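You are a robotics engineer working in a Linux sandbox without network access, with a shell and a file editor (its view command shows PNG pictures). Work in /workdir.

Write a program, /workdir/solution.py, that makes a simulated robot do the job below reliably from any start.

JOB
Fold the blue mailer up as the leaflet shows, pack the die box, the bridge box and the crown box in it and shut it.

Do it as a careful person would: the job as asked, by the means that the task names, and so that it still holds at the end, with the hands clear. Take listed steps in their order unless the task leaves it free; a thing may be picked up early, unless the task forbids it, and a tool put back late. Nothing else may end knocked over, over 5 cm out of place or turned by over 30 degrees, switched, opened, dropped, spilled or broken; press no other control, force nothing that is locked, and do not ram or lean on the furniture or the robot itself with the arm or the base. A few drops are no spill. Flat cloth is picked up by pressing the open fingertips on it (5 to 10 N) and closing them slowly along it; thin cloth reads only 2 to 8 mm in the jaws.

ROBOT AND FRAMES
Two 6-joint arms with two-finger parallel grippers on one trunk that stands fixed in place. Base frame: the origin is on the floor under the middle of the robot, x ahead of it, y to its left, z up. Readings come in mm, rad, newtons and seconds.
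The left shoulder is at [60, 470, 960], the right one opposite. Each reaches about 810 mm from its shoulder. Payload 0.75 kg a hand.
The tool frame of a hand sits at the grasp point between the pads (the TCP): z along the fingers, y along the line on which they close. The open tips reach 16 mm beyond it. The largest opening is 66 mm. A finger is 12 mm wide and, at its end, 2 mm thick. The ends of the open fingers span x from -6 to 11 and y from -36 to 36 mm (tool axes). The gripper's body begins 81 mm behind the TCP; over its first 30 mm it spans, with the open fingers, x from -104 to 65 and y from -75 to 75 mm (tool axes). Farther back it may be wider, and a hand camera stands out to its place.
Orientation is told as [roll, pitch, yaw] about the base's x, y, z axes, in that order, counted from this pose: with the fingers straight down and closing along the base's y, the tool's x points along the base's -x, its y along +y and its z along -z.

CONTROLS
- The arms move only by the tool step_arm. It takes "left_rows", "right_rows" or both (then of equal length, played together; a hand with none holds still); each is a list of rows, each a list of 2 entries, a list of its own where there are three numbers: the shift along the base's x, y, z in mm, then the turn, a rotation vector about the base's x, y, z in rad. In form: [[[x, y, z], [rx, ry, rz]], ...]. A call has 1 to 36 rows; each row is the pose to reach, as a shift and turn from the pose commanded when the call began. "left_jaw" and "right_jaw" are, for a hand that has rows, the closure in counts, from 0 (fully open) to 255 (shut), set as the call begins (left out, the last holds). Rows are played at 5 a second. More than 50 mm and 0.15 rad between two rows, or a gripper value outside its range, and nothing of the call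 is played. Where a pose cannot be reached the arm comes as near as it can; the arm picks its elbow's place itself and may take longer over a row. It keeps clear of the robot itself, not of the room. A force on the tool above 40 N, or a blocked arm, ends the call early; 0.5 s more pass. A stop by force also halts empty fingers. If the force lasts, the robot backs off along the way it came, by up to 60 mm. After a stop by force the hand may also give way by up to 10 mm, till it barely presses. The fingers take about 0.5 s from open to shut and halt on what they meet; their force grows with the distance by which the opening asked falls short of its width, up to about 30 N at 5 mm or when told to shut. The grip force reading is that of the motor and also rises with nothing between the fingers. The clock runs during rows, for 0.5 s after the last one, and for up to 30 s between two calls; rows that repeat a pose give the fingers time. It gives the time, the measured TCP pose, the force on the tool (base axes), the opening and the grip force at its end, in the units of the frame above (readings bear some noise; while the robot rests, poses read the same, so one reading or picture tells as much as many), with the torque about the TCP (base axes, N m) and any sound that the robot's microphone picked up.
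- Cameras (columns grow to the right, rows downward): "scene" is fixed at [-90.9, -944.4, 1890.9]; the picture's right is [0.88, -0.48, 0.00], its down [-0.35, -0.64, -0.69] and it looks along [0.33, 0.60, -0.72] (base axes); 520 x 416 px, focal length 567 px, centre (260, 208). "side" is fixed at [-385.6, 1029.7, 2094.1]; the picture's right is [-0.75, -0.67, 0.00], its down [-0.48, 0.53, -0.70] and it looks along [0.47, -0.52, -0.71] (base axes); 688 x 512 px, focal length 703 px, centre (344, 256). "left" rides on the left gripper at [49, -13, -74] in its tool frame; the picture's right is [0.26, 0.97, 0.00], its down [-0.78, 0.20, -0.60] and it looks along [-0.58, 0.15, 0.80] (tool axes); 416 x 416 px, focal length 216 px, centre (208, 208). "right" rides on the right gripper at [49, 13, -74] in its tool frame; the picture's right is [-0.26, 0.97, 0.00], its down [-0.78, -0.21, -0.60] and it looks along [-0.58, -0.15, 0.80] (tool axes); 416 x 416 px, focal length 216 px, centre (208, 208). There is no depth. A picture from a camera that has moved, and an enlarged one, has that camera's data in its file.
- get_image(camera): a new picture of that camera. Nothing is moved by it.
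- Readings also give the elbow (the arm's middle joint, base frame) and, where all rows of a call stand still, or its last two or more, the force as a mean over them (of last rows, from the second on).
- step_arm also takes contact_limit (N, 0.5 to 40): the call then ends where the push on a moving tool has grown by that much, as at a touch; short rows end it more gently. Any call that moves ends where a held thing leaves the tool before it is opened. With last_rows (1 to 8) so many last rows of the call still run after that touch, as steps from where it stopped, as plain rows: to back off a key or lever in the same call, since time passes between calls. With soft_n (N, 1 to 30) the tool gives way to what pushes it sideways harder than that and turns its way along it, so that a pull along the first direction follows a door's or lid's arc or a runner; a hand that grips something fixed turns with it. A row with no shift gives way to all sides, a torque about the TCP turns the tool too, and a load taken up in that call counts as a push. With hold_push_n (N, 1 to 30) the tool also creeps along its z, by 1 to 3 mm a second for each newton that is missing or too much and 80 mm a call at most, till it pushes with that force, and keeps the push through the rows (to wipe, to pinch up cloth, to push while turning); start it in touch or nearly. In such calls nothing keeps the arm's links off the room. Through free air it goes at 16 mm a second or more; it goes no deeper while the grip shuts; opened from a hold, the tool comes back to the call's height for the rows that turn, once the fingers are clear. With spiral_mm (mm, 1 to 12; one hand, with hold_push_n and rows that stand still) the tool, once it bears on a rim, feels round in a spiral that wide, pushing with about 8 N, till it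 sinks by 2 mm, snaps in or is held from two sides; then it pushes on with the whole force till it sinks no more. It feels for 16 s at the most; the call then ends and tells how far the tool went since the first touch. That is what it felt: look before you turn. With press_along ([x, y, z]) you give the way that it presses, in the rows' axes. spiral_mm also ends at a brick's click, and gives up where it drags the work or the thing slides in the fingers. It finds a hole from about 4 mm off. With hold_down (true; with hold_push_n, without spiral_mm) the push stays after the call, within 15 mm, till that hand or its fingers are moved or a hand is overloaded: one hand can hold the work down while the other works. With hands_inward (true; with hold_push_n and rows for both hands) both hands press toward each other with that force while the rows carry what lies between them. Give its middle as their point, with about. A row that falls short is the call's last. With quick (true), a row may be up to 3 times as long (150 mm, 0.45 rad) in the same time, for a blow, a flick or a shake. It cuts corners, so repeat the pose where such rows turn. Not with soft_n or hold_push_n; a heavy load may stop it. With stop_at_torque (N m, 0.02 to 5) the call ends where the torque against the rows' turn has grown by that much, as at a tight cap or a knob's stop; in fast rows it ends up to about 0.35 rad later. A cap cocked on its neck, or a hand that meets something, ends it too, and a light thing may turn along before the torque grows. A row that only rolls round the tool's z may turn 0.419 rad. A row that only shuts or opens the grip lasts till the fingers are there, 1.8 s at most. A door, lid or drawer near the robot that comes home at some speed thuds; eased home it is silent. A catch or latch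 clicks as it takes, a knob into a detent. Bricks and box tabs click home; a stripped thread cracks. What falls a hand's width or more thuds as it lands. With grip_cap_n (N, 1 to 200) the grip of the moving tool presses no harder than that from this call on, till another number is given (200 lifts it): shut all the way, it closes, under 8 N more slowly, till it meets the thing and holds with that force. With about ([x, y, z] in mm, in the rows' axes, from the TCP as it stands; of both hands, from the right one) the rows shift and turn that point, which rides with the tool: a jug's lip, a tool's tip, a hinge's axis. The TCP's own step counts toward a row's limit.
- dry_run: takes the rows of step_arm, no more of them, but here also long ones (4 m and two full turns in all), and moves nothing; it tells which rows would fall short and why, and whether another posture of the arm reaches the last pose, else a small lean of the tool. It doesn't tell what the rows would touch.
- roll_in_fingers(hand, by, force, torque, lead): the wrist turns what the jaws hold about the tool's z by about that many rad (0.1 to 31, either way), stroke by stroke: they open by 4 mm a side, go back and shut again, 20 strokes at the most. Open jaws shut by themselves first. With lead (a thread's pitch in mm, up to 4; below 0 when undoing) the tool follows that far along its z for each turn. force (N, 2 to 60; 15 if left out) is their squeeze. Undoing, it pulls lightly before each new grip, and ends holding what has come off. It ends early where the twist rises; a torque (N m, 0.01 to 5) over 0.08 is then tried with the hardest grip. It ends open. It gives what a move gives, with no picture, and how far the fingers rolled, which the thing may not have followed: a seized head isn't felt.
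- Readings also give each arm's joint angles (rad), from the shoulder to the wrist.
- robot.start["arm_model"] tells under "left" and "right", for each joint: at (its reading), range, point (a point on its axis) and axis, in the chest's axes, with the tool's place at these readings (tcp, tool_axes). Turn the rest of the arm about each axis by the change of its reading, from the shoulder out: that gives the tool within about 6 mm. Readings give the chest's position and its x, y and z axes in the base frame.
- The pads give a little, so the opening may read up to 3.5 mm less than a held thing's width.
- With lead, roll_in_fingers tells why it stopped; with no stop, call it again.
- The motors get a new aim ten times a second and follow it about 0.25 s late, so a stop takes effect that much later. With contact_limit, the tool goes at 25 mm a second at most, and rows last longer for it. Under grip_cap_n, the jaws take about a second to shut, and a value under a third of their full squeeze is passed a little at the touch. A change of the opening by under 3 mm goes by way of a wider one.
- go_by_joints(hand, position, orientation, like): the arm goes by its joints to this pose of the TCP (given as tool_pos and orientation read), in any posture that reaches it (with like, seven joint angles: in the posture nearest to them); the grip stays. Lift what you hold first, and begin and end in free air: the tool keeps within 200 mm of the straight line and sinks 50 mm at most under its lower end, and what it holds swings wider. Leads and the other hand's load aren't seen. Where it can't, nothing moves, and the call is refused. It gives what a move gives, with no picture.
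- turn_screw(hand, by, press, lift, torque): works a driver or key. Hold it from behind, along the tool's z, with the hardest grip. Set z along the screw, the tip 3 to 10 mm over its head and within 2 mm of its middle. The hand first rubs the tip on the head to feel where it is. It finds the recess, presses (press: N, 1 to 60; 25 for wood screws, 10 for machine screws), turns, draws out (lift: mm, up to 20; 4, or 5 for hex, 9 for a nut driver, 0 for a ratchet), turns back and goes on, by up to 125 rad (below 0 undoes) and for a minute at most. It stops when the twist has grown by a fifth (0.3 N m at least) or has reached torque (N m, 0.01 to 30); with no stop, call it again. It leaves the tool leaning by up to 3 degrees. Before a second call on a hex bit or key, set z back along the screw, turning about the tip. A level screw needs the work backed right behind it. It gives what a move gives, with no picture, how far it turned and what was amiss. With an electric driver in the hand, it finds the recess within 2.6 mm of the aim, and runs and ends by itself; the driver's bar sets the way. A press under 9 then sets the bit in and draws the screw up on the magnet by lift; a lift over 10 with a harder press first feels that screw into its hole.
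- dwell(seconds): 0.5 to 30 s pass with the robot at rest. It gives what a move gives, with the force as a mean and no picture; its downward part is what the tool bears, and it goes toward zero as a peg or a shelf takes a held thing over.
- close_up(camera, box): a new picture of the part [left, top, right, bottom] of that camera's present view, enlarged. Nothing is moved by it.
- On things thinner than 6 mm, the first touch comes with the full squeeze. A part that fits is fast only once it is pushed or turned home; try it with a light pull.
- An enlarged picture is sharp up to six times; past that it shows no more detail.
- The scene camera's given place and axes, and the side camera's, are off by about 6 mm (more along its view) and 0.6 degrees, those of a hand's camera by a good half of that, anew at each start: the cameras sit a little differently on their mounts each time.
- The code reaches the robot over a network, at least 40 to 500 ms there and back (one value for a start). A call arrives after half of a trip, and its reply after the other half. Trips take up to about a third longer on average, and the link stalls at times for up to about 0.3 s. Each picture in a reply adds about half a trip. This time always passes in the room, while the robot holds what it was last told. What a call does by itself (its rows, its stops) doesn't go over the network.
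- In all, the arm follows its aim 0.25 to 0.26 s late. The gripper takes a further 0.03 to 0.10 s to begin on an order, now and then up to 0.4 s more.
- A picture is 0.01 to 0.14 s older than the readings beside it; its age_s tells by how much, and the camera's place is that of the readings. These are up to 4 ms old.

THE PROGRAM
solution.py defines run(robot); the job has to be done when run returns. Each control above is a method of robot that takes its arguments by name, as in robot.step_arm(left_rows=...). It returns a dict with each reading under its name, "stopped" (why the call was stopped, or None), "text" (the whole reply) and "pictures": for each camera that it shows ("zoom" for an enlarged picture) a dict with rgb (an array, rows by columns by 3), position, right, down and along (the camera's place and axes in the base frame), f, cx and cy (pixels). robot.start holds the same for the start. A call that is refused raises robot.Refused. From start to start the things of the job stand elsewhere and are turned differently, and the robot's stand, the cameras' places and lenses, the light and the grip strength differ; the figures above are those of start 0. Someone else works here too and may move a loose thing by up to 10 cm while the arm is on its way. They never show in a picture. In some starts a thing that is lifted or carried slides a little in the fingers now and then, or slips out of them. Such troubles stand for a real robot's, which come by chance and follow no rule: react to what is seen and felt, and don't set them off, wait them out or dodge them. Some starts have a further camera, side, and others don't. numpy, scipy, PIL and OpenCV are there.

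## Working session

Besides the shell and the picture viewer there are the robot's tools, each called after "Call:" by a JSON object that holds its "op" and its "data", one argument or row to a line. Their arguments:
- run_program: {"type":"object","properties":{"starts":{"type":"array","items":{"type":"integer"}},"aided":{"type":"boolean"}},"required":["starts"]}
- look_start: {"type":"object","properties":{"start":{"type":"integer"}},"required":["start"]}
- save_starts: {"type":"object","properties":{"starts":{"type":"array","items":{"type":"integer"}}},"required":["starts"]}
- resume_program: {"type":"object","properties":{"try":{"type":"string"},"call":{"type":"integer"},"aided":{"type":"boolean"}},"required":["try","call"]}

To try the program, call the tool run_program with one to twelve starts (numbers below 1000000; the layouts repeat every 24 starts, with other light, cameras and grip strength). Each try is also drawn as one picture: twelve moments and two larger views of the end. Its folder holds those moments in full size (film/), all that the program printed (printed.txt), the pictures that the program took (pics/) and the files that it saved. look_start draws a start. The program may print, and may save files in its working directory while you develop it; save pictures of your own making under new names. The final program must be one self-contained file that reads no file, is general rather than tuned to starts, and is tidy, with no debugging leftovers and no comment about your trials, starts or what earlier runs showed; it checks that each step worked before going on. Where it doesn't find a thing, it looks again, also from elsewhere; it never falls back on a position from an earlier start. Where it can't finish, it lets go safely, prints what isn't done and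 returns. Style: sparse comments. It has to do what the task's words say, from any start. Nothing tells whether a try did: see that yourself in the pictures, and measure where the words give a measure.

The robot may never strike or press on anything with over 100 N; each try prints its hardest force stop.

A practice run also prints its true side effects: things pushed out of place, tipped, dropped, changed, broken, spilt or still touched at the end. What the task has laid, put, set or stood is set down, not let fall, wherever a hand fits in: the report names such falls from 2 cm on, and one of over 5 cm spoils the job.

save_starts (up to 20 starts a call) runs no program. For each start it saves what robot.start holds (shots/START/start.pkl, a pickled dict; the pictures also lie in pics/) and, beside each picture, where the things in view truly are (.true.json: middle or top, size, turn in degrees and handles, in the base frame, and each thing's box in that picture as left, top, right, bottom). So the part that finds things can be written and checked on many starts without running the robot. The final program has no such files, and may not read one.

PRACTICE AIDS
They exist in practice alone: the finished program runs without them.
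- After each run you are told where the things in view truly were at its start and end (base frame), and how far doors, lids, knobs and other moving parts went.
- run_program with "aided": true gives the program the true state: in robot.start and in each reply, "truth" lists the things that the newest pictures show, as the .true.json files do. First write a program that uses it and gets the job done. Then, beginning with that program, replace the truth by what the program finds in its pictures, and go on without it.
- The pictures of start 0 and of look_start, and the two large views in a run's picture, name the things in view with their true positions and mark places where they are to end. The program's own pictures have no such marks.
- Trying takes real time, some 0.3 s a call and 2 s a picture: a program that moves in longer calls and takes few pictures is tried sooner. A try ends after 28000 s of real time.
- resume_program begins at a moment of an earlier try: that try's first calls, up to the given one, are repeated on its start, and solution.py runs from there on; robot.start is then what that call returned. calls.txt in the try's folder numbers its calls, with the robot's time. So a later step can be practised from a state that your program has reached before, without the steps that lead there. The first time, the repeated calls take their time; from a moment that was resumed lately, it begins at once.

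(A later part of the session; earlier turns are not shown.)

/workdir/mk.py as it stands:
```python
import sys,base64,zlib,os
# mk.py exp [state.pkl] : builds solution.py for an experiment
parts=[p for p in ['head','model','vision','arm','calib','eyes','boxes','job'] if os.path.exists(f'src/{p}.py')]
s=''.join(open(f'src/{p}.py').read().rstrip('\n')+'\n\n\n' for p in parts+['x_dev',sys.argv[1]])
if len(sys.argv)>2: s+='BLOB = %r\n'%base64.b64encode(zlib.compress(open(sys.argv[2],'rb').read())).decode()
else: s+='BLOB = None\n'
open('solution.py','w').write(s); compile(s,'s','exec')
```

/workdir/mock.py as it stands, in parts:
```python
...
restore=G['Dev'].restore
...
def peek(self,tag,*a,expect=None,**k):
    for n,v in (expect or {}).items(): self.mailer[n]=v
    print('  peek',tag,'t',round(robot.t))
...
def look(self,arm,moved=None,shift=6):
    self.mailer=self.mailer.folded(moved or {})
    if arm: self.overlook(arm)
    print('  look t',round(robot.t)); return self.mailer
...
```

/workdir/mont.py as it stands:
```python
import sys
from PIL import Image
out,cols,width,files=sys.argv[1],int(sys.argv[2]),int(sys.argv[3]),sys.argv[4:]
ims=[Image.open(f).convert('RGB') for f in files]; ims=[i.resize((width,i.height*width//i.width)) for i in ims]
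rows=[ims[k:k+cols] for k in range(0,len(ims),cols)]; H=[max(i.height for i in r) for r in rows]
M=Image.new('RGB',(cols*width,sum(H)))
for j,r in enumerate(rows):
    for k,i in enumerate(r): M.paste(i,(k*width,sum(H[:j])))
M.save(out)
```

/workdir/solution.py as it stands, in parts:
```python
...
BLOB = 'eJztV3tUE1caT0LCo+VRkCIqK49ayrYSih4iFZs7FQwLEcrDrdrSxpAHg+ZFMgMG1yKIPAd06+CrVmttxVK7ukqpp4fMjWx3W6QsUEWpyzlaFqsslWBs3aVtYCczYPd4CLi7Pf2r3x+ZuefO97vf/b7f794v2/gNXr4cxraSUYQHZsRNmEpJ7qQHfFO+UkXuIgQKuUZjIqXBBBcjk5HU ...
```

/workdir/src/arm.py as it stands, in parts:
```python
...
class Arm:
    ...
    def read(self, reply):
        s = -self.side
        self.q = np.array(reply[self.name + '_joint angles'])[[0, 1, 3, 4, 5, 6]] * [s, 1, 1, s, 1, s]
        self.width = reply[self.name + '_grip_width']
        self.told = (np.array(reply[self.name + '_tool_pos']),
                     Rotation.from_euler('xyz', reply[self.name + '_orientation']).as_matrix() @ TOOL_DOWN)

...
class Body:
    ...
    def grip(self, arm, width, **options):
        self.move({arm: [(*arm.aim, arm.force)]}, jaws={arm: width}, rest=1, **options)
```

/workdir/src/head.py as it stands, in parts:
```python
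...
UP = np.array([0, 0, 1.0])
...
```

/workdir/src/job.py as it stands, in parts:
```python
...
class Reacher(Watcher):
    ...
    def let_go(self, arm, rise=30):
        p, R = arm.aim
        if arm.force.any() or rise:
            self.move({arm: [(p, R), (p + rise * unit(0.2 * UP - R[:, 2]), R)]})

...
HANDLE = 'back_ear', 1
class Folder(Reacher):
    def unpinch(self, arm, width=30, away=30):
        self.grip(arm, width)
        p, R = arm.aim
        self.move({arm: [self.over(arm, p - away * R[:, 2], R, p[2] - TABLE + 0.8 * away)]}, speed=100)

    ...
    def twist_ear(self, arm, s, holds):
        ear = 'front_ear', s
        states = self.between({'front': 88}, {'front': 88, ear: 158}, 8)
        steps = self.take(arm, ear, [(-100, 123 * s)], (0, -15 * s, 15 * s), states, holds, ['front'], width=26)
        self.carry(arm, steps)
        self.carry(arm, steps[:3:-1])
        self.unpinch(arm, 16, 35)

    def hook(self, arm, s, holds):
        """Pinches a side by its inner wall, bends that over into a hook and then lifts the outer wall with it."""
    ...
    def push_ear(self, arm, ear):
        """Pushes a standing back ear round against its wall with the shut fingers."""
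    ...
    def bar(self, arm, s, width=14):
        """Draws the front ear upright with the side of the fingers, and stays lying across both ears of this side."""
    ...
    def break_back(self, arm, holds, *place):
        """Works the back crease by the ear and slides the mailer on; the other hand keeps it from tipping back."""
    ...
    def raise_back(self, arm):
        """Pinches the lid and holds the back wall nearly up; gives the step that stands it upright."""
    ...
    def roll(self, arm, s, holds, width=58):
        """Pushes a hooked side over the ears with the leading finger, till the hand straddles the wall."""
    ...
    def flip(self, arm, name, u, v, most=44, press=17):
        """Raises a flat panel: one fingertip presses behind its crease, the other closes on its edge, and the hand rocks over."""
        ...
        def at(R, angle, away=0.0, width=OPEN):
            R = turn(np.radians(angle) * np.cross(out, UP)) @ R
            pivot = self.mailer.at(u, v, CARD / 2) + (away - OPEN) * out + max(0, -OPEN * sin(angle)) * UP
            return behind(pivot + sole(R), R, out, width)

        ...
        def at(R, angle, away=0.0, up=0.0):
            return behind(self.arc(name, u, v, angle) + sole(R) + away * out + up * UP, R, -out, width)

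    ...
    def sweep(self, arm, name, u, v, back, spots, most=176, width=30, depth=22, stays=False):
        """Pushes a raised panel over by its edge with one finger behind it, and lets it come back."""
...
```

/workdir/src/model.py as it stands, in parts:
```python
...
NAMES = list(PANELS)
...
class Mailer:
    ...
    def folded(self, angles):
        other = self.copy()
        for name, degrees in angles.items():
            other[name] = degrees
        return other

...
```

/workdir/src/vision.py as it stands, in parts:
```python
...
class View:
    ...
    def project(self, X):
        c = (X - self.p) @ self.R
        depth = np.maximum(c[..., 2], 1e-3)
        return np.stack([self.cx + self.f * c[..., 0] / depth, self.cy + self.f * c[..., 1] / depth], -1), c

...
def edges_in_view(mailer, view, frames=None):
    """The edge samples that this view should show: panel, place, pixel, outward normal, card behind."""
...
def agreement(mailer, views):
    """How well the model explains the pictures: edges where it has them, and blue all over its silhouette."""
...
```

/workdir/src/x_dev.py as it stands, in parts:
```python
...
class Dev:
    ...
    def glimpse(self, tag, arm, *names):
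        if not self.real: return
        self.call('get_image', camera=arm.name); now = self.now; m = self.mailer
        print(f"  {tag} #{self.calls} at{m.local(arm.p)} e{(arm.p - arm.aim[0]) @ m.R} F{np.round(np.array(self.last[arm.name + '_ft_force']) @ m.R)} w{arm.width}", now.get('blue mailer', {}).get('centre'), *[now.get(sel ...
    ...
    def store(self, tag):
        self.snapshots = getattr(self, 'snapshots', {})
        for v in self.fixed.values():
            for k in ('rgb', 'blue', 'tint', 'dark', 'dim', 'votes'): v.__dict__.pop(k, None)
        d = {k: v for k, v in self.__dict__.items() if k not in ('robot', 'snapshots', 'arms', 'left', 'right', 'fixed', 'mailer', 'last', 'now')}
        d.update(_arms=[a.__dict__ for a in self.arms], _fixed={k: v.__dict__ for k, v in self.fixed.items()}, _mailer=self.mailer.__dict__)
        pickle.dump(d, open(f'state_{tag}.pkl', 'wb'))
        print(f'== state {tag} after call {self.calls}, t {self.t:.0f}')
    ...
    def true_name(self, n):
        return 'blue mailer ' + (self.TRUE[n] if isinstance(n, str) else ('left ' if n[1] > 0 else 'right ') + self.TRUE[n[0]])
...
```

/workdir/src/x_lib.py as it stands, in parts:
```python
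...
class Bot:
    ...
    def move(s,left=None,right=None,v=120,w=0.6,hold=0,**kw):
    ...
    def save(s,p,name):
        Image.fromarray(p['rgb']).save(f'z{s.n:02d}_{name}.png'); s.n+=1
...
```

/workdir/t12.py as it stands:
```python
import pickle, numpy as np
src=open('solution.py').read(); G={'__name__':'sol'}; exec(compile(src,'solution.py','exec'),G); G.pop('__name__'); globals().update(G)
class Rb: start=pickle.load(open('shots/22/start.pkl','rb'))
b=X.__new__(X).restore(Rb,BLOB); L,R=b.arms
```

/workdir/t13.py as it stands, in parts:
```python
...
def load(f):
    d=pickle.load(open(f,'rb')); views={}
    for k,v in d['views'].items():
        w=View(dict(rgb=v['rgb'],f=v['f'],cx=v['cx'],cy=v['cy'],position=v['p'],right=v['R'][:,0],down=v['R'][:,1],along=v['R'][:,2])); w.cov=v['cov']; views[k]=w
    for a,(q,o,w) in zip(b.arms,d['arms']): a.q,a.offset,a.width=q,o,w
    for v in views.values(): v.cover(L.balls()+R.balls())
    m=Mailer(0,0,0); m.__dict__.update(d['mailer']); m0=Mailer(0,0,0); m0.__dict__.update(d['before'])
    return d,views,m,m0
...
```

```bash
cd /workdir && cat > src/e23.py <<'E'
class X(Dev, Folder): pass
def run(robot):
    b = X.__new__(X).restore(robot, BLOB); L, R = b.arms; o, t, i = [(k, 1) for k in ('outer', 'top', 'inner')]
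    b.probing = False; b.T = {}; b.trusted = set(b.fixed)
    base = [(-10, -45), (15, -45), (25, -60), (25, -75), (20, -105), (0, -135)]
    for k in range(3):
        b.flip(L, 'front', -121.5, 35); b.look(L, {'front': 19})
        if b.mailer['front'] > 11: break
    else: return
    b.probing = b.real
    for k in range(2):
        b.sweep(L, 'front', -121.5, 30, (15, 20, 10, 5), [(45, -60), (40, -75), (30, -110)], most=149); b.look(L, {'front': 69})
        if b.mailer['front'] > 64: break
    b.probing = False
    for s in (1, -1): f = b.mailer['front']; b.twist_ear(L, s, [(10, -195)]); b.look(L, {('front_ear', s): 79, 'front': f})
    b.store('twisted')
    b.break_back(L, base, 370, 150, 0.17); b.look(L, {"back": 30, HANDLE: 62}); b.store('half')
    b.sweep(L, i, 0, 223.2, (10, 15, 5, 20), base, most=118); b.look(L, {i: 53})
    b.hook(L, 1, base); b.mailer[t] = 3; b.look(L, {o: 45, i: 63, HANDLE: 83}); b.store('hooked')
    up = b.raise_back(L); b.look(R, {'back': 78, 'lid': 7})
    b.push_ear(R, ('back_ear', -1)); b.move({L: [(*up[:2], -3 * UP)]}, speed=50); b.look(R, {('back_ear', -1): 88, 'back': 88})
    b.bar(R, -1); b.let_go(L, 0); b.unpinch(L); b.look(L, {'lid': 0}); b.store('free')
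    b.roll(L, 1, None); b.store('rolled')
    g = lambda tag: b.glimpse(tag, L, o, t, i, 'front', 'back')
    g('loose'); p, A = L.aim
    for cap in (7, 12, 18):
        b.grip(L, 0, grip_cap_n=cap); g(f'cap{cap}')
        for f in (8, 15, 22):
            b.move({L: [(p - 2 * UP, A, -f * UP)]}, speed=20, rest=2); g(f)
            if b.now.get(b.true_name(t), {}).get('now', 0) > 84: break
        else:
            b.move({L: [(L.p, A)]}, speed=20); p = L.p; continue
        break
    b.move({L: [(L.p, A)]}, speed=20); b.store('pressed')
    b.grip(L, 20, grip_cap_n=200); g('open20'); b.grip(L, 36); g('open36'); b.peek('open', keep=True)
E
python mk.py e23 runs/062_start22/state_shifted.pkl && python mock.py 2>&1 | cut -c1-160 | grep -v "look t\|excess\|near ('inner" | head -12
```

```text
     left z[0.08, -0.5, -0.86]>[0.08, -0.5, -0.86] x[ 0.   0.9 -0.5] other at[ 45.  -60.    7.4] z[0.02, 0.57, -0.82] gap 36
     left z[0.03, -0.0, -1.0]>[0.03, 0.0, -1.0] x[-0. -1. -0.] other at[  10.  -195.     3.6] z[0.17, 0.39, -0.91] gap 88
     left z[0.03, -0.26, -0.97]>[0.13, 0.24, -0.96] x[ 0.   1.  -0.3] other at[  10.  -195.     5.3] z[-0.21, 0.74, -0.64] gap 40
     left z[-0.0, -0.17, -0.98]>[-0.0, -0.17, -0.98] x[-1. -0.  0.] other at[   0.  -135.     3.6] z[0.29, 0.3, -0.91] gap 39
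       Counter({'the joints': 17, 'the table': 1})
     left z[0.0, -0.62, -0.79]>[0.0, 0.45, -0.89] x[-1. -0.  0.] other at[   0.  -135.     8.2] z[0.26, 0.59, -0.77] gap 40
hook 140 91.8
     left z[-0.43, -0.87, -0.26]>[0.04, -0.87, -0.5] x[-0.7  0.5 -0.4] other at[   0.  -135.     8.2] z[0.26, 0.59, -0.77] gap 133
     right z[0.37, 0.8, -0.47]>[0.37, 0.8, -0.47] x[-0.2 -0.4 -0.9] other at[ 75.1  72.  121.9] z[-0.04, -0.87, -0.5] gap 106
     right z[-0.0, 0.93, -0.37]>[-0.0, 0.93, -0.37] x[-0.  -0.4 -0.9] other at[ 53.7  72.  123.2] z[0.04, -0.87, -0.5] gap 106
     left z[0.21, -0.24, -0.95]>[0.21, -0.03, -0.98] x[1.  0.1 0.2] other at[ -3.  -66.   53.4] z[-0.0, 0.93, -0.37] gap 99
  peek open t 316
```

Call:
{"op": "resume_program", "data": {
  "try": "062_start22",
  "call": 79,
  "aided": true
}}

```text
start 22: the program crashed; ended at 419 s after 118 calls; force stops 0; side effects: case mailer right side is still touched; picture: runs/063_start22/film.png
truly, at the start (base frame, mm): blue mailer middle [374.0, 163.0, 741.0], turned -80.0 degrees; die box middle [587.0, -188.0, 755.0], turned -87.0 degrees; blue mailer inside top [378.0, 164.0, 743.0], turned -80.0 degrees; bridge box middle [502.0, -183.0, 754.0], turned -94.0 degrees; crown box middle [422.0, -178.0, 754.0], turned -100.0 degrees; blue mailer front wall middle [286.0, 148.0, 741.0], turned to 0.0 degrees (shut 90.0, open 0.0); blue mailer right front ear middle [306.0, 40.0, 741.0], turned to -0.0 degrees (shut 90.0, open 0.0); blue mailer right outer wall middle [395.0, 44.0, 741.0], turned to -0.0 degrees (shut 90.0, open 0.0); blue mailer right wall top middle [401.0, 9.0, 741.0], turned to 0.0 degrees (shut 90.0, open 0.0); blue mailer back wall middle [461.0, 179.0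, 741.0], turned to 0.0 degrees (shut 90.0, open 0.0); blue mailer left front ear middle [268.0, 256.0, 741.0], turned to -0.0 degrees (shut 90.0, open 0.0); blue mailer right back ear middle [479.0, 70.0, 741.0], turned to 0.0 degrees (shut 90.0, open 0.0); blue mailer left outer wall middle [353.0, 282.0, 741.0], turned to -0.0 degrees (shut 90.0, open 0.0); blue mailer right inner wall middle [407.0, -26.0, 741.0], turned to 0.0 degrees (shut 90.0, open 0.0); blue mailer left wall top middle [346.0, 318.0, 741.0], turned to 0.0 degrees (shut 90.0, open 0.0); blue mailer left back ear middle [441.0, 287.0, 741.0], turned to 0.0 degrees (shut 90.0, open 0.0)
truly, at the end (base frame, mm): blue mailer middle [366.0, 140.0, 742.0], turned -79.0 degrees; die box middle [587.0, -188.0, 755.0], turned -87.0 degrees; blue mailer inside top [370.0, 141.0, 743.0], turned -79.0 degrees; bridge box middle [502.0, -183.0, 754.0], turned -94.0 degrees; blue mailer right outer wall middle [389.0, 21.0, 741.0], turned to 0.2 degrees (shut 90.0, open 0.0); blue mailer right wall top middle [396.0, -14.0, 741.0], turned to 0.5 degrees (shut 90.0, open 0.0); blue mailer right front ear middle [339.0, 37.0, 778.0], turned to 63.6 degrees (shut 90.0, open 0.0); blue mailer right inner wall middle [403.0, -49.0, 742.0], turned to 0.4 degrees (shut 90.0, open 0.0); blue mailer right back ear middle [470.0, 48.0, 755.0], turned to 0.6 degrees (shut 90.0, open 0.0); blue mailer left front ear middle [306.0, 220.0, 780.0], turned to 78.8 degrees (shut 90.0, open 0.0); blue mailer left back ear middle [422.0, 253.0, 773.0], turned to 49.8 degrees (shut 90.0, open 0.0); blue mailer front wall middle [300.0, 127.0, 772.0], turned to 70.1 degrees (shut 90.0, open 0.0); blue mailer back wall middle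 [451.0, 156.0, 756.0], turned to 25.1 degrees (shut 90.0, open 0.0); blue mailer left outer wall middle [343.0, 259.0, 742.0], turned to -0.8 degrees (shut 90.0, open 0.0); blue mailer right lid wing middle [548.0, 72.0, 793.0], turned to 0.6 degrees (shut 90.0, open 0.0); blue mailer left wall top middle [337.0, 294.0, 742.0], turned to -1.4 degrees (shut 90.0, open 0.0)
truly, parts that move: blue mailer front wall turns from 90 (shut) to 0 (open) degrees: 0 at the start, 0 to 138.2 on the way, 70.1 at the end; blue mailer right front ear turns from 90 (shut) to 0 (open) degrees: -0 at the start, -6.5 to 151 on the way, 63.6 at the end; blue mailer right outer wall turns from 90 (shut) to 0 (open) degrees: -0 at the start, -0.5 to 0.8 on the way, 0.2 at the end; blue mailer right wall top turns from 90 (shut) to 0 (open) degrees: 0 at the start, -0.4 to 0.5 on the way, 0.5 at the end; blue mailer back wall turns from 90 (shut) to 0 (open) degrees: 0 at the start, -0.4 to 37.2 on the way, 25.1 at the end; blue mailer left front ear turns from 90 (shut) to 0 (open) degrees: -0 at the start, -6.5 to 156.2 on the way, 78.8 at the end; blue mailer right back ear turns from 90 (shut) to 0 (open) degrees: 0 at the start, 0 to 0.7 on the way, 0.6 at the end; blue mailer left outer wall turns from 90 (shut) to 0 (open) degrees: -0 at the start, -0.8 to 0.4 on the way, -0.8 at the end
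 t249 [404.8 179. ] -13.1 e[ 1.8 -2.  -0.5] -0.1 0.74 fr=23(28)
     left z[0.17, 0.0, -0.98]>[0.17, 0.0, -0.98] x[-0.  1.  0.] other at[ 40.  -75.    5.3] z[-0.26, 0.72, -0.64] gap 41
 58.64915704841225 tip[-94.   29.8  30.9] e[-6.2 -0.3 -2.3] a=48.0 c[406.0, 180.0, 741.0] w30.4
 118.64915704841225 tip[-41.3  27.6  38.4] e[-4.  -2.5 -0.2] a=108.9 c[406.0, 180.0, 741.0] w30.3
 149.0 tip[-23.9  27.3  26.3] e[-3.5 -2.8  2.7] a=138.2 c[407.0, 180.0, 741.0] w30.4
  saw z7 #135 t274 [408. 178.] -15.1 e[ 1.  -2.   0.5] -0.1 0.79 fr=74
     left z[0.03, -0.0, -1.0]>[0.03, 0.0, -1.0] x[-0. -1. -0.] other at[  10.  -195.     3.6] z[0.14, 0.4, -0.91] gap 89
  saw z8 #151 t314 [407.1 179.2] -15.3 e[ 1.1 -1.8 -0.5] -0.3 0.76 lfe=75(79)
     left z[0.03, -0.26, -0.97]>[0.13, 0.24, -0.96] x[ 0.   1.  -0.3] other at[  10.  -195.     5.3] z[-0.02, 0.77, -0.64] gap 36
  saw z9 #167 t351 [406.  181.4] -14.9 e[ 1.  -1.6 -0.5] 0.1 0.79 lfe=75(79) rfe=78
== state twisted after call 167, t 351
       Counter({'the joints': 8})
       Counter({'the joints': 5, 'the table': 3})
       Counter({'the joints': 4, 'the table': 3, "body ('inner', 1)": 1})
       Counter({'the joints': 7, 'the table': 1})
  saw z10 #182 t384 [373.3 151.5] 10.1 e[ 1.3 -0.5  0.5] 0.1 0.73 ba=26 lfe=73(79) lbe=50
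== state half after call 182, t 384
     left z[-0.0, -0.17, -0.98]>[-0.0, -0.17, -0.98] x[-1.  0.  0.] other at[   0.  -135.     3.6] z[0.3, 0.3, -0.91] gap 40
  saw z11 #197 t417 [366.8 139. ] 10.6 e[ 0.8 -1.  -0.5] -0.4 0.71 fr=69 lfe=74(79) rfe=78(64)
       Counter({'the joints': 17, 'the table': 1})
       Counter({'the joints': 16, 'the table': 2})
       Counter({'the joints': 14, 'the table': 4})
       Counter({'the joints': 12, 'the table': 6})
       Counter({'the joints': 12, 'the table': 6})
       Counter({'the joints': 12, 'the table': 6})
       Counter({'the joints': 12, 'the table': 6})
       Counter({'the joints': 12, 'the table': 6})
Traceback (most recent call last):
  File "solution.py", line 1599, in run
    b.hook(L, 1, base); b.mailer[t] = 3; b.look(L, {o: 45, i: 63, HANDLE: 83}); b.store('hooked')
    ~~~~~~^^^^^^^^^^^^
  File "solution.py", line 1195, in hook
    raise NoWay('the side wall is out of reach')
<run_path>.NoWay: the side wall is out of reach
```

```bash
cd /workdir && head -14 runs/063_start22/printed.txt | cut -c1-170; python mont.py o.png 1 1300 runs/063_start22/z10_look.png runs/063_start22/z11_look.png
```

```text
  shut -0.0 0.0 #85 at[-88.6  35.   -0.6] e[-0.1  0.  -0.9] F[-1.  1. 18.] w61.1 [389.0, 185.0, 742.0] 0.2
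  44 #87 at[-69.6  39.2   9.1] e[  8.7   4.2 -14.2] F[-5.  1.  8.] w25.1 [385.0, 190.0, 742.0] 0.1
  saw z4 #93 t200 [398.5 181.6] -11.1 e[ 0.5 -1.4 -0.5] -0.1 0.76
  shut -0.1 0.0 #98 at[-88.7  36.2  -0.5] e[-0.2  1.2 -0.8] F[-2.  1. 18.] w63.1 [402.0, 182.0, 742.0] 0.0
  44 #100 at[-78.   36.9  20.7] e[ 1.1  1.9 -3.3] F[-19.   4.  30.] w62.3 [403.0, 181.0, 741.0] 41.4
  saw z5 #106 t226 [403.1 180.7] -11.8 e[ 1.1 -1.3 -0.5] -0.8 0.75 fr=9(16)
  shut 0.0 0.0 #111 at[-87.6  34.8  -0.7] e[ 0.9 -0.2 -1.1] F[ 2. -1. 17.] w59.9 [401.0, 182.0, 742.0] 15.7
  44 #113 at[-76.1  35.5  20. ] e[ 1.8  0.5 -2.9] F[-17.   3.  28.] w58.2 [403.0, 180.0, 741.0] 58.3
  saw z6 #119 t249 [404.8 179. ] -13.1 e[ 1.8 -2.  -0.5] -0.1 0.74 fr=23(28)
     left z[0.17, 0.0, -0.98]>[0.17, 0.0, -0.98] x[-0.  1.  0.] other at[ 40.  -75.    5.3] z[-0.26, 0.72, -0.64] gap 41
 58.64915704841225 tip[-94.   29.8  30.9] e[-6.2 -0.3 -2.3] a=48.0 c[406.0, 180.0, 741.0] w30.4
 118.64915704841225 tip[-41.3  27.6  38.4] e[-4.  -2.5 -0.2] a=108.9 c[406.0, 180.0, 741.0] w30.3
 149.0 tip[-23.9  27.3  26.3] e[-3.5 -2.8  2.7] a=138.2 c[407.0, 180.0, 741.0] w30.4
  saw z7 #135 t274 [408. 178.] -15.1 e[ 1.  -2.   0.5] -0.1 0.79 fr=74
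```

View /workdir/o.png

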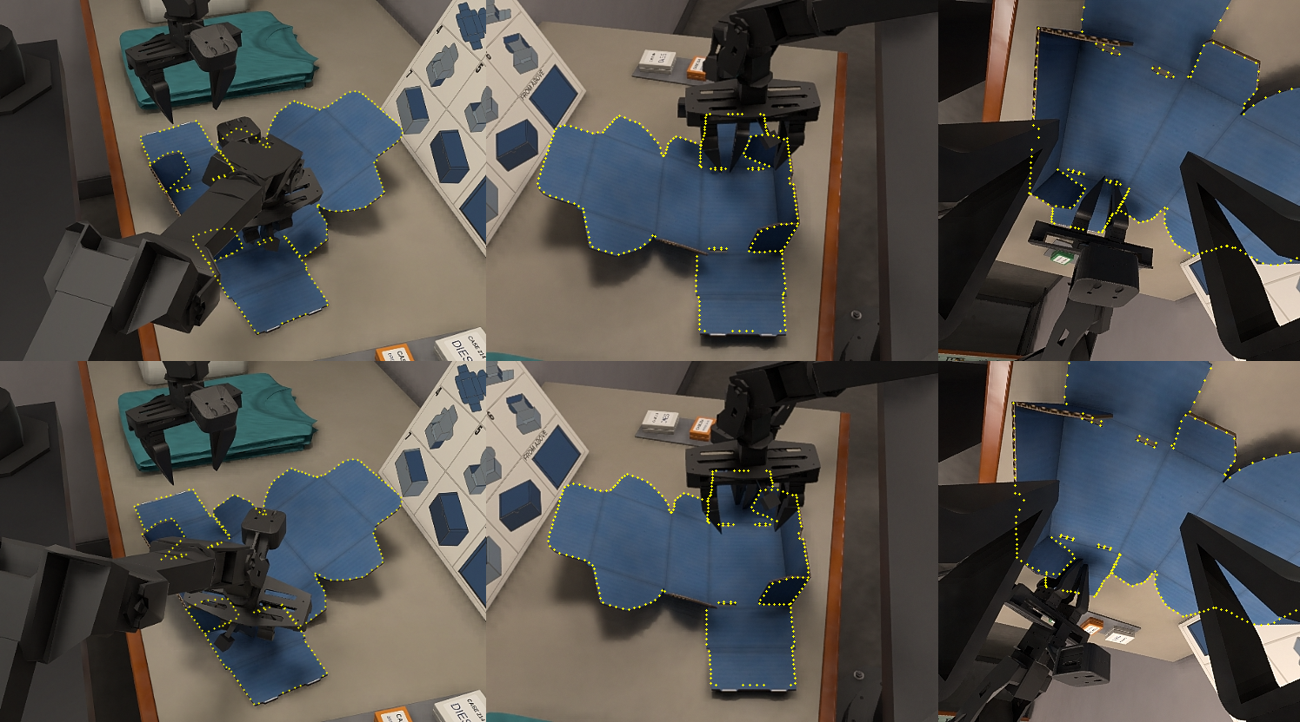

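```bash
cd /workdir && cat t16.py; sed -n 76,194p src/vision.py
```

```text
__name__='x'; exec(open('t13.py').read())
rows=[]
for f in sys.argv[1:]:
    d,views,m,m0=load(f); print(f,list(views),{str(n):round(m[n]) for n in NAMES if abs(m[n])>2})
    if 'v20_back' in f: m['back']=31
    rows.append(np.hstack([overlay(m,v) for v in views.values()]))
W=max(r.shape[1] for r in rows)
Image.fromarray(np.vstack([np.pad(r,((0,0),(0,W-r.shape[1]),(0,0))) for r in rows])).save('o.png')
def edges_in_view(mailer, view, frames=None):
    """The edge samples that this view should show: panel, place, pixel, outward normal, card behind."""
    Rs, ps = frames = frames or mailer.frames()
    panel, crease = EDGES[:, 0].astype(int), EDGES[:, 5].astype(int)
    R = Rs[panel]
    X = ps[panel] + np.einsum('nij,nj->ni', R[:, :, :2], EDGES[:, 1:3])
    sight = view.p - X
    facing = (sight * R[:, :, 2]).sum(1) / np.linalg.norm(sight, axis=1)
    X = X + np.sign(facing)[:, None] * R[:, :, 2] * CARD / 2
    out = np.einsum('nij,nj->ni', R[:, :, :2], EDGES[:, 3:5])
    px, c = view.project(X)
    folded = (crease == 0) | ((np.abs(mailer.angle[crease]) > 0.8) & (facing < 0))
    keep = np.flatnonzero(folded & (np.abs(facing) > 0.12) & (c[:, 2] > 30) & view.within(px))
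    front, behind = cast(frames, view.p, X[keep], panel[keep])
    keep, behind = keep[~front], behind[~front]
    X, px, out = X[keep], px[keep], out[keep]
    along = view.project(X + 0.5 * np.cross(R[keep, :, 2], out))[0] - px
    normal = along[:, ::-1] * [1, -1] / (np.linalg.norm(along, axis=1)[:, None] + 1e-9)
    normal *= np.sign(((view.project(X + 0.5 * out)[0] - px) * normal).sum(1))[:, None]
    return panel[keep], X, px, normal, behind | (crease[keep] > 0)


def find_edges(view, px, normal, either, reach):
    """Along each normal, the offset in pixels of the likeliest edge of blue card, and its strength."""
    steps = np.arange(-reach - 3, reach + 4.0)
    line = px[:, None] + normal[:, None] * steps[:, None]
    blue, tint = view.sample(view.blue, line), view.sample(view.tint, line)
    drop = (blue[:, 2:-4] - blue[:, 4:-2]) / (np.maximum(blue[:, 1:-5], blue[:, 5:-1]) + 10)
    drop = np.where(either[:, None], np.maximum(drop, -0.7 * drop), drop)
    dark = view.sample(view.dark, line)
    good = (np.maximum(tint[:, :-6], tint[:, 1:-5]) > 0.25) & view.within(line[:, 3:-3], 1)
    good &= np.minimum(dark[:, 6:], view.sample(view.dark, line + 5 * normal[:, None])[:, 6:]) < 0.5
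    peak = np.zeros_like(good)
    peak[:, 1:-1] = (drop[:, 1:-1] >= drop[:, :-2]) & (drop[:, 1:-1] > drop[:, 2:])
    score = np.minimum(drop, 0.35) * good * peak * np.exp(-0.7 * (steps[3:-3] / reach) ** 2)
    k = np.clip(score.argmax(1), 1, score.shape[1] - 2)
    n = np.arange(len(k))
    a, b, c = drop[n, k - 1], drop[n, k], drop[n, k + 1]
    offset = steps[3:-3][k] + np.clip(0.5 * (a - c) / np.minimum(a - 2 * b + c, -1e-6), -0.5, 0.5)
    return offset, np.where(score[n, k] > 0.02, np.clip((b - 0.06) / 0.16, 0, 1), 0)


def fit(mailer, views, sigma, reaches=(12, 8, 5, 3, 2, 1.5, 1.5), trust=np.ones(len(NAMES))):
    """Moves the mailer and the views' cameras till the model's edges lie on the pictures' edges.

    sigma: how unsure shift (3), turn (3) and the creases are beforehand. reaches: search widths in mm.
    Returns how unsure they are afterwards; each view gets its cov and the share of edges found."""
    count = 5 + len(NAMES)
    size = count + 6 * len(views)
    prior = np.zeros((size, size))
    prior[:count, :count] = np.diag(1 / np.maximum(sigma, 1e-5) ** 2)
    for k, view in enumerate(views):
        at = slice(count + 6 * k, count + 6 * k + 6)
        prior[at, at] = np.linalg.inv(view.cov)
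    moved = np.zeros(size)
    for reach in reaches:
        Rs, ps = frames = mailer.frames()
        axes = np.einsum('nij,nj->ni', Rs, AXIS)[1:]
        pivots = (ps + np.einsum('nij,nj->ni', Rs, PIVOT))[1:]
        rows, offsets, weights, scales, owners = [], [], [], [], []
        for k, view in enumerate(views):
            panel, X, px, normal, either = edges_in_view(mailer, view, frames)
            view.found, view.expected = np.zeros((2, len(NAMES)))
            if len(X) < 5:
                continue
            view.expected = np.bincount(panel, view.sample(view.dark, (px + 3 * normal)[:, None])[:, 0] < 0.5, len(NAMES))
            c = view.project(X)[1]
            mm = c[:, 2] / view.f
            offset, strength = find_edges(view, px, normal, either, int(np.clip(reach / np.median(mm), 2.5, 40)))
            pull = np.column_stack([normal, -(normal * c[:, :2]).sum(1) / c[:, 2]]) @ view.R.T
            J = np.zeros((len(X), size))
            J[:, :3], J[:, 3:6] = pull, np.cross(X - mailer.p, pull)
            J[:, 6:count] = np.einsum('nji,ni->nj', np.cross(axes, X[:, None] - pivots), pull) * MOVES[panel, 1:]
            J[:, count + 6 * k:count + 6 * k + 6] = -np.hstack([pull, np.cross(X - view.p, pull)])
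            rows.append(J)
            offsets.append(offset * mm)
            weights.append(trust[panel] * strength / (1.2 ** 2 + mm ** 2))
            scales.append(np.maximum(0.4 * reach, 0.8 * mm))
            owners.append((view, panel, strength))
        if not rows:
            return np.asarray(sigma)
        J, offset, weight, scale = map(np.concatenate, (rows, offsets, weights, scales))
        step = np.zeros(size)
        for _ in range(4):
            robust = 1 / (1 + ((offset - J @ step) / scale) ** 2) ** 2
            Jw = J * (weight * robust)[:, None]
            H = Jw.T @ J + prior
            step = np.linalg.solve(H, Jw.T @ offset - prior @ moved)
        moved += step
        mailer.p, mailer.R = mailer.p + step[:3], turn(step[3:6]) @ mailer.R
        mailer.angle[1:] += step[6:count]
        for k, view in enumerate(views):
            s = step[count + 6 * k:count + 6 * k + 6]
            view.p, view.R = view.p + s[:3], turn(s[3:]) @ view.R
        for view, panel, strength in owners:
            view.found = np.bincount(panel, (strength > 0.3) * (robust[:len(panel)] > 0.2), len(NAMES))
            robust = robust[len(panel):]
    cov = np.linalg.inv(H)
    for k, view in enumerate(views):
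        view.cov_after = cov[count + 6 * k:count + 6 * k + 6, count + 6 * k:count + 6 * k + 6]
    return np.sqrt(np.diag(cov)[:count])


def agreement(mailer, views):
    """How well the model explains the pictures: edges where it has them, and blue all over its silhouette."""
    Rs, ps = frames = mailer.frames()
    total = 0
    for view in views:
        _, X, px, normal, either = edges_in_view(mailer, view, frames)
        if len(X) < 5:
            continue
        mm = np.linalg.norm(mailer.p - view.p) / view.f
        offset, strength = find_edges(view, px, normal, either, int(max(3, 3 / mm)))
        total += (strength * np.exp(-0.5 * (offset * mm) ** 2 / (1.5 ** 2 + mm ** 2))).sum()
        total -= 0.25 * (view.sample(view.dark, px[:, None]) < 0.5).sum()
        shape = np.zeros(view.votes.shape, np.uint8)
        for R, p, outline in zip(Rs, ps, OUTLINE):
            corners, c = view.project(p + outline @ R[:, :2].T)
            if c[:, 2].min() > 10:
```

```bash
cd /workdir && python -c "
from PIL import Image
im=Image.open('runs/063_start22/z05_look.png'); print(im.size); im.resize((im.width*5//4,im.height*5//4)).crop((0,100,1900,520)).save('o.png')"; cat t13.py
```

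```text
(1495, 416)
import glob,sys,time
exec(open('t12.py').read())
def load(f):
    d=pickle.load(open(f,'rb')); views={}
    for k,v in d['views'].items():
        w=View(dict(rgb=v['rgb'],f=v['f'],cx=v['cx'],cy=v['cy'],position=v['p'],right=v['R'][:,0],down=v['R'][:,1],along=v['R'][:,2])); w.cov=v['cov']; views[k]=w
    for a,(q,o,w) in zip(b.arms,d['arms']): a.q,a.offset,a.width=q,o,w
    for v in views.values(): v.cover(L.balls()+R.balls())
    m=Mailer(0,0,0); m.__dict__.update(d['mailer']); m0=Mailer(0,0,0); m0.__dict__.update(d['before'])
    return d,views,m,m0
def overlay(m,v):
    im=v.rgb.copy()
    for p in edges_in_view(m,v)[2]: cv2.circle(im,tuple(np.round(p-.5).astype(int).tolist()),1,(255,255,0),-1)
    return cv2.resize(im,(im.shape[1]*416//im.shape[0],416))
if __name__=='__main__':
  rng=np.random.default_rng(0)
  for f in sorted(glob.glob('runs/04[4-9]_*/v*.pkl')):
    d,views,m,m0=load(f); out=[]
    known=[n for n in NAMES[1:] if b.true_name(n) in d['truth']]
    for k in range(3):
        t=m.copy(); t.p=t.p+np.r_[rng.normal(0,5,2),0]; t.R=turn([0,0,rng.normal(0,.04)])@t.R
        for n in NAMES[1:]:
            if m[n]>5: t[n]+=rng.normal(0,7)
        vs=[copy.copy(v) for v in views.values()]; t0=time.time()
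        sig=unsure(8,4,creases=2); sig[6:]=np.where(m.angle[1:]>.09,.17,.035)
        s=fit(t,vs,sig)
        e={str(n):round(t[n]-m[n]) for n in known if abs(t[n]-m[n])>2.5}
        out.append(f"{(t.p-m.p)[:2]} {np.degrees(t.yaw-m.yaw):.1f} {e}")
    print(f[5:8],f.split('/')[-1],*out,[f"{v.found.sum():.0f}/{v.expected.sum()}" for v in vs],f"{time.time()-t0:.1f}s back {t['back']:.0f}")
```

View /workdir/o.png

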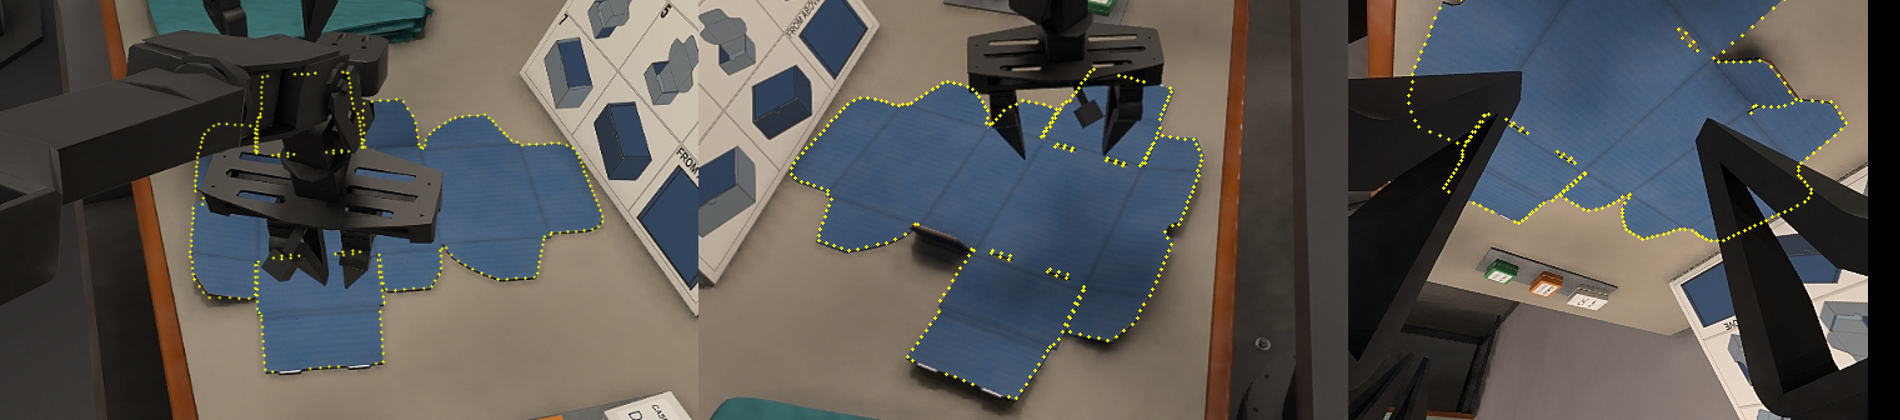

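```bash
cd /workdir && cat > t20.py <<'E'
__name__='x'; exec(open('t13.py').read())
d,views,m,m0=load('runs/063_start22/v05.pkl'); vs=list(views.values())
print({str(n):round(m[n],1) for n in NAMES if abs(m[n])>.8}, d['truth']['blue mailer front wall'])
for v in vs: print([round(agreement(m.folded({'front':a}),[v])) for a in range(0,28,3)])
rows=[]
for a in (m['front'],16):
    ims=[]
    for v in vs[:2]:
        k=m.folded({'front':a}); c=v.project(k.at(-90,0,10))[0].astype(int); x0,y0=max(0,c[0]-70),max(0,c[1]-130)
        im=cv2.resize(v.rgb[y0:y0+260,x0:x0+130],None,fx=2.5,fy=2.5)
        for p in edges_in_view(k,v)[2]: cv2.circle(im,np.round((p-[x0,y0])*2.5-.5).astype(int).tolist(),1,(255,255,0),-1)
        ims.append(cv2.resize(im,(325,650)))
    rows+=ims
Image.fromarray(np.hstack(rows)).save('o.png')
E
python t20.py
```

```text
{'front': np.float64(9.4), 'lid': np.float64(0.9), "('back_ear', 1)": np.float64(60.8), "('top', 1)": np.float64(-1.5), "('inner', 1)": np.float64(13.3), "('front_ear', -1)": np.float64(1.7), "('back_ear', -1)": np.float64(0.9)} {'name': 'blue mailer front wall', 'centre': [316.0, 199.0, 751.0], 'moves': 'turns', 'axis': [0.2, 0.98, 0.0], 'pivot': [346.0, 193.0, 741.0], 'now': 16.3, 'shut_open': [90.0, 0.0]}
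[801, 804, 806, 810, 816, 815, 808, 788, 777, 763]
[1111, 1129, 1151, 1170, 1166, 1135, 1105, 1097, 1087, 1077]
[1188, 1202, 1211, 1214, 1212, 1214, 1215, 1210, 1206, 1198]
```

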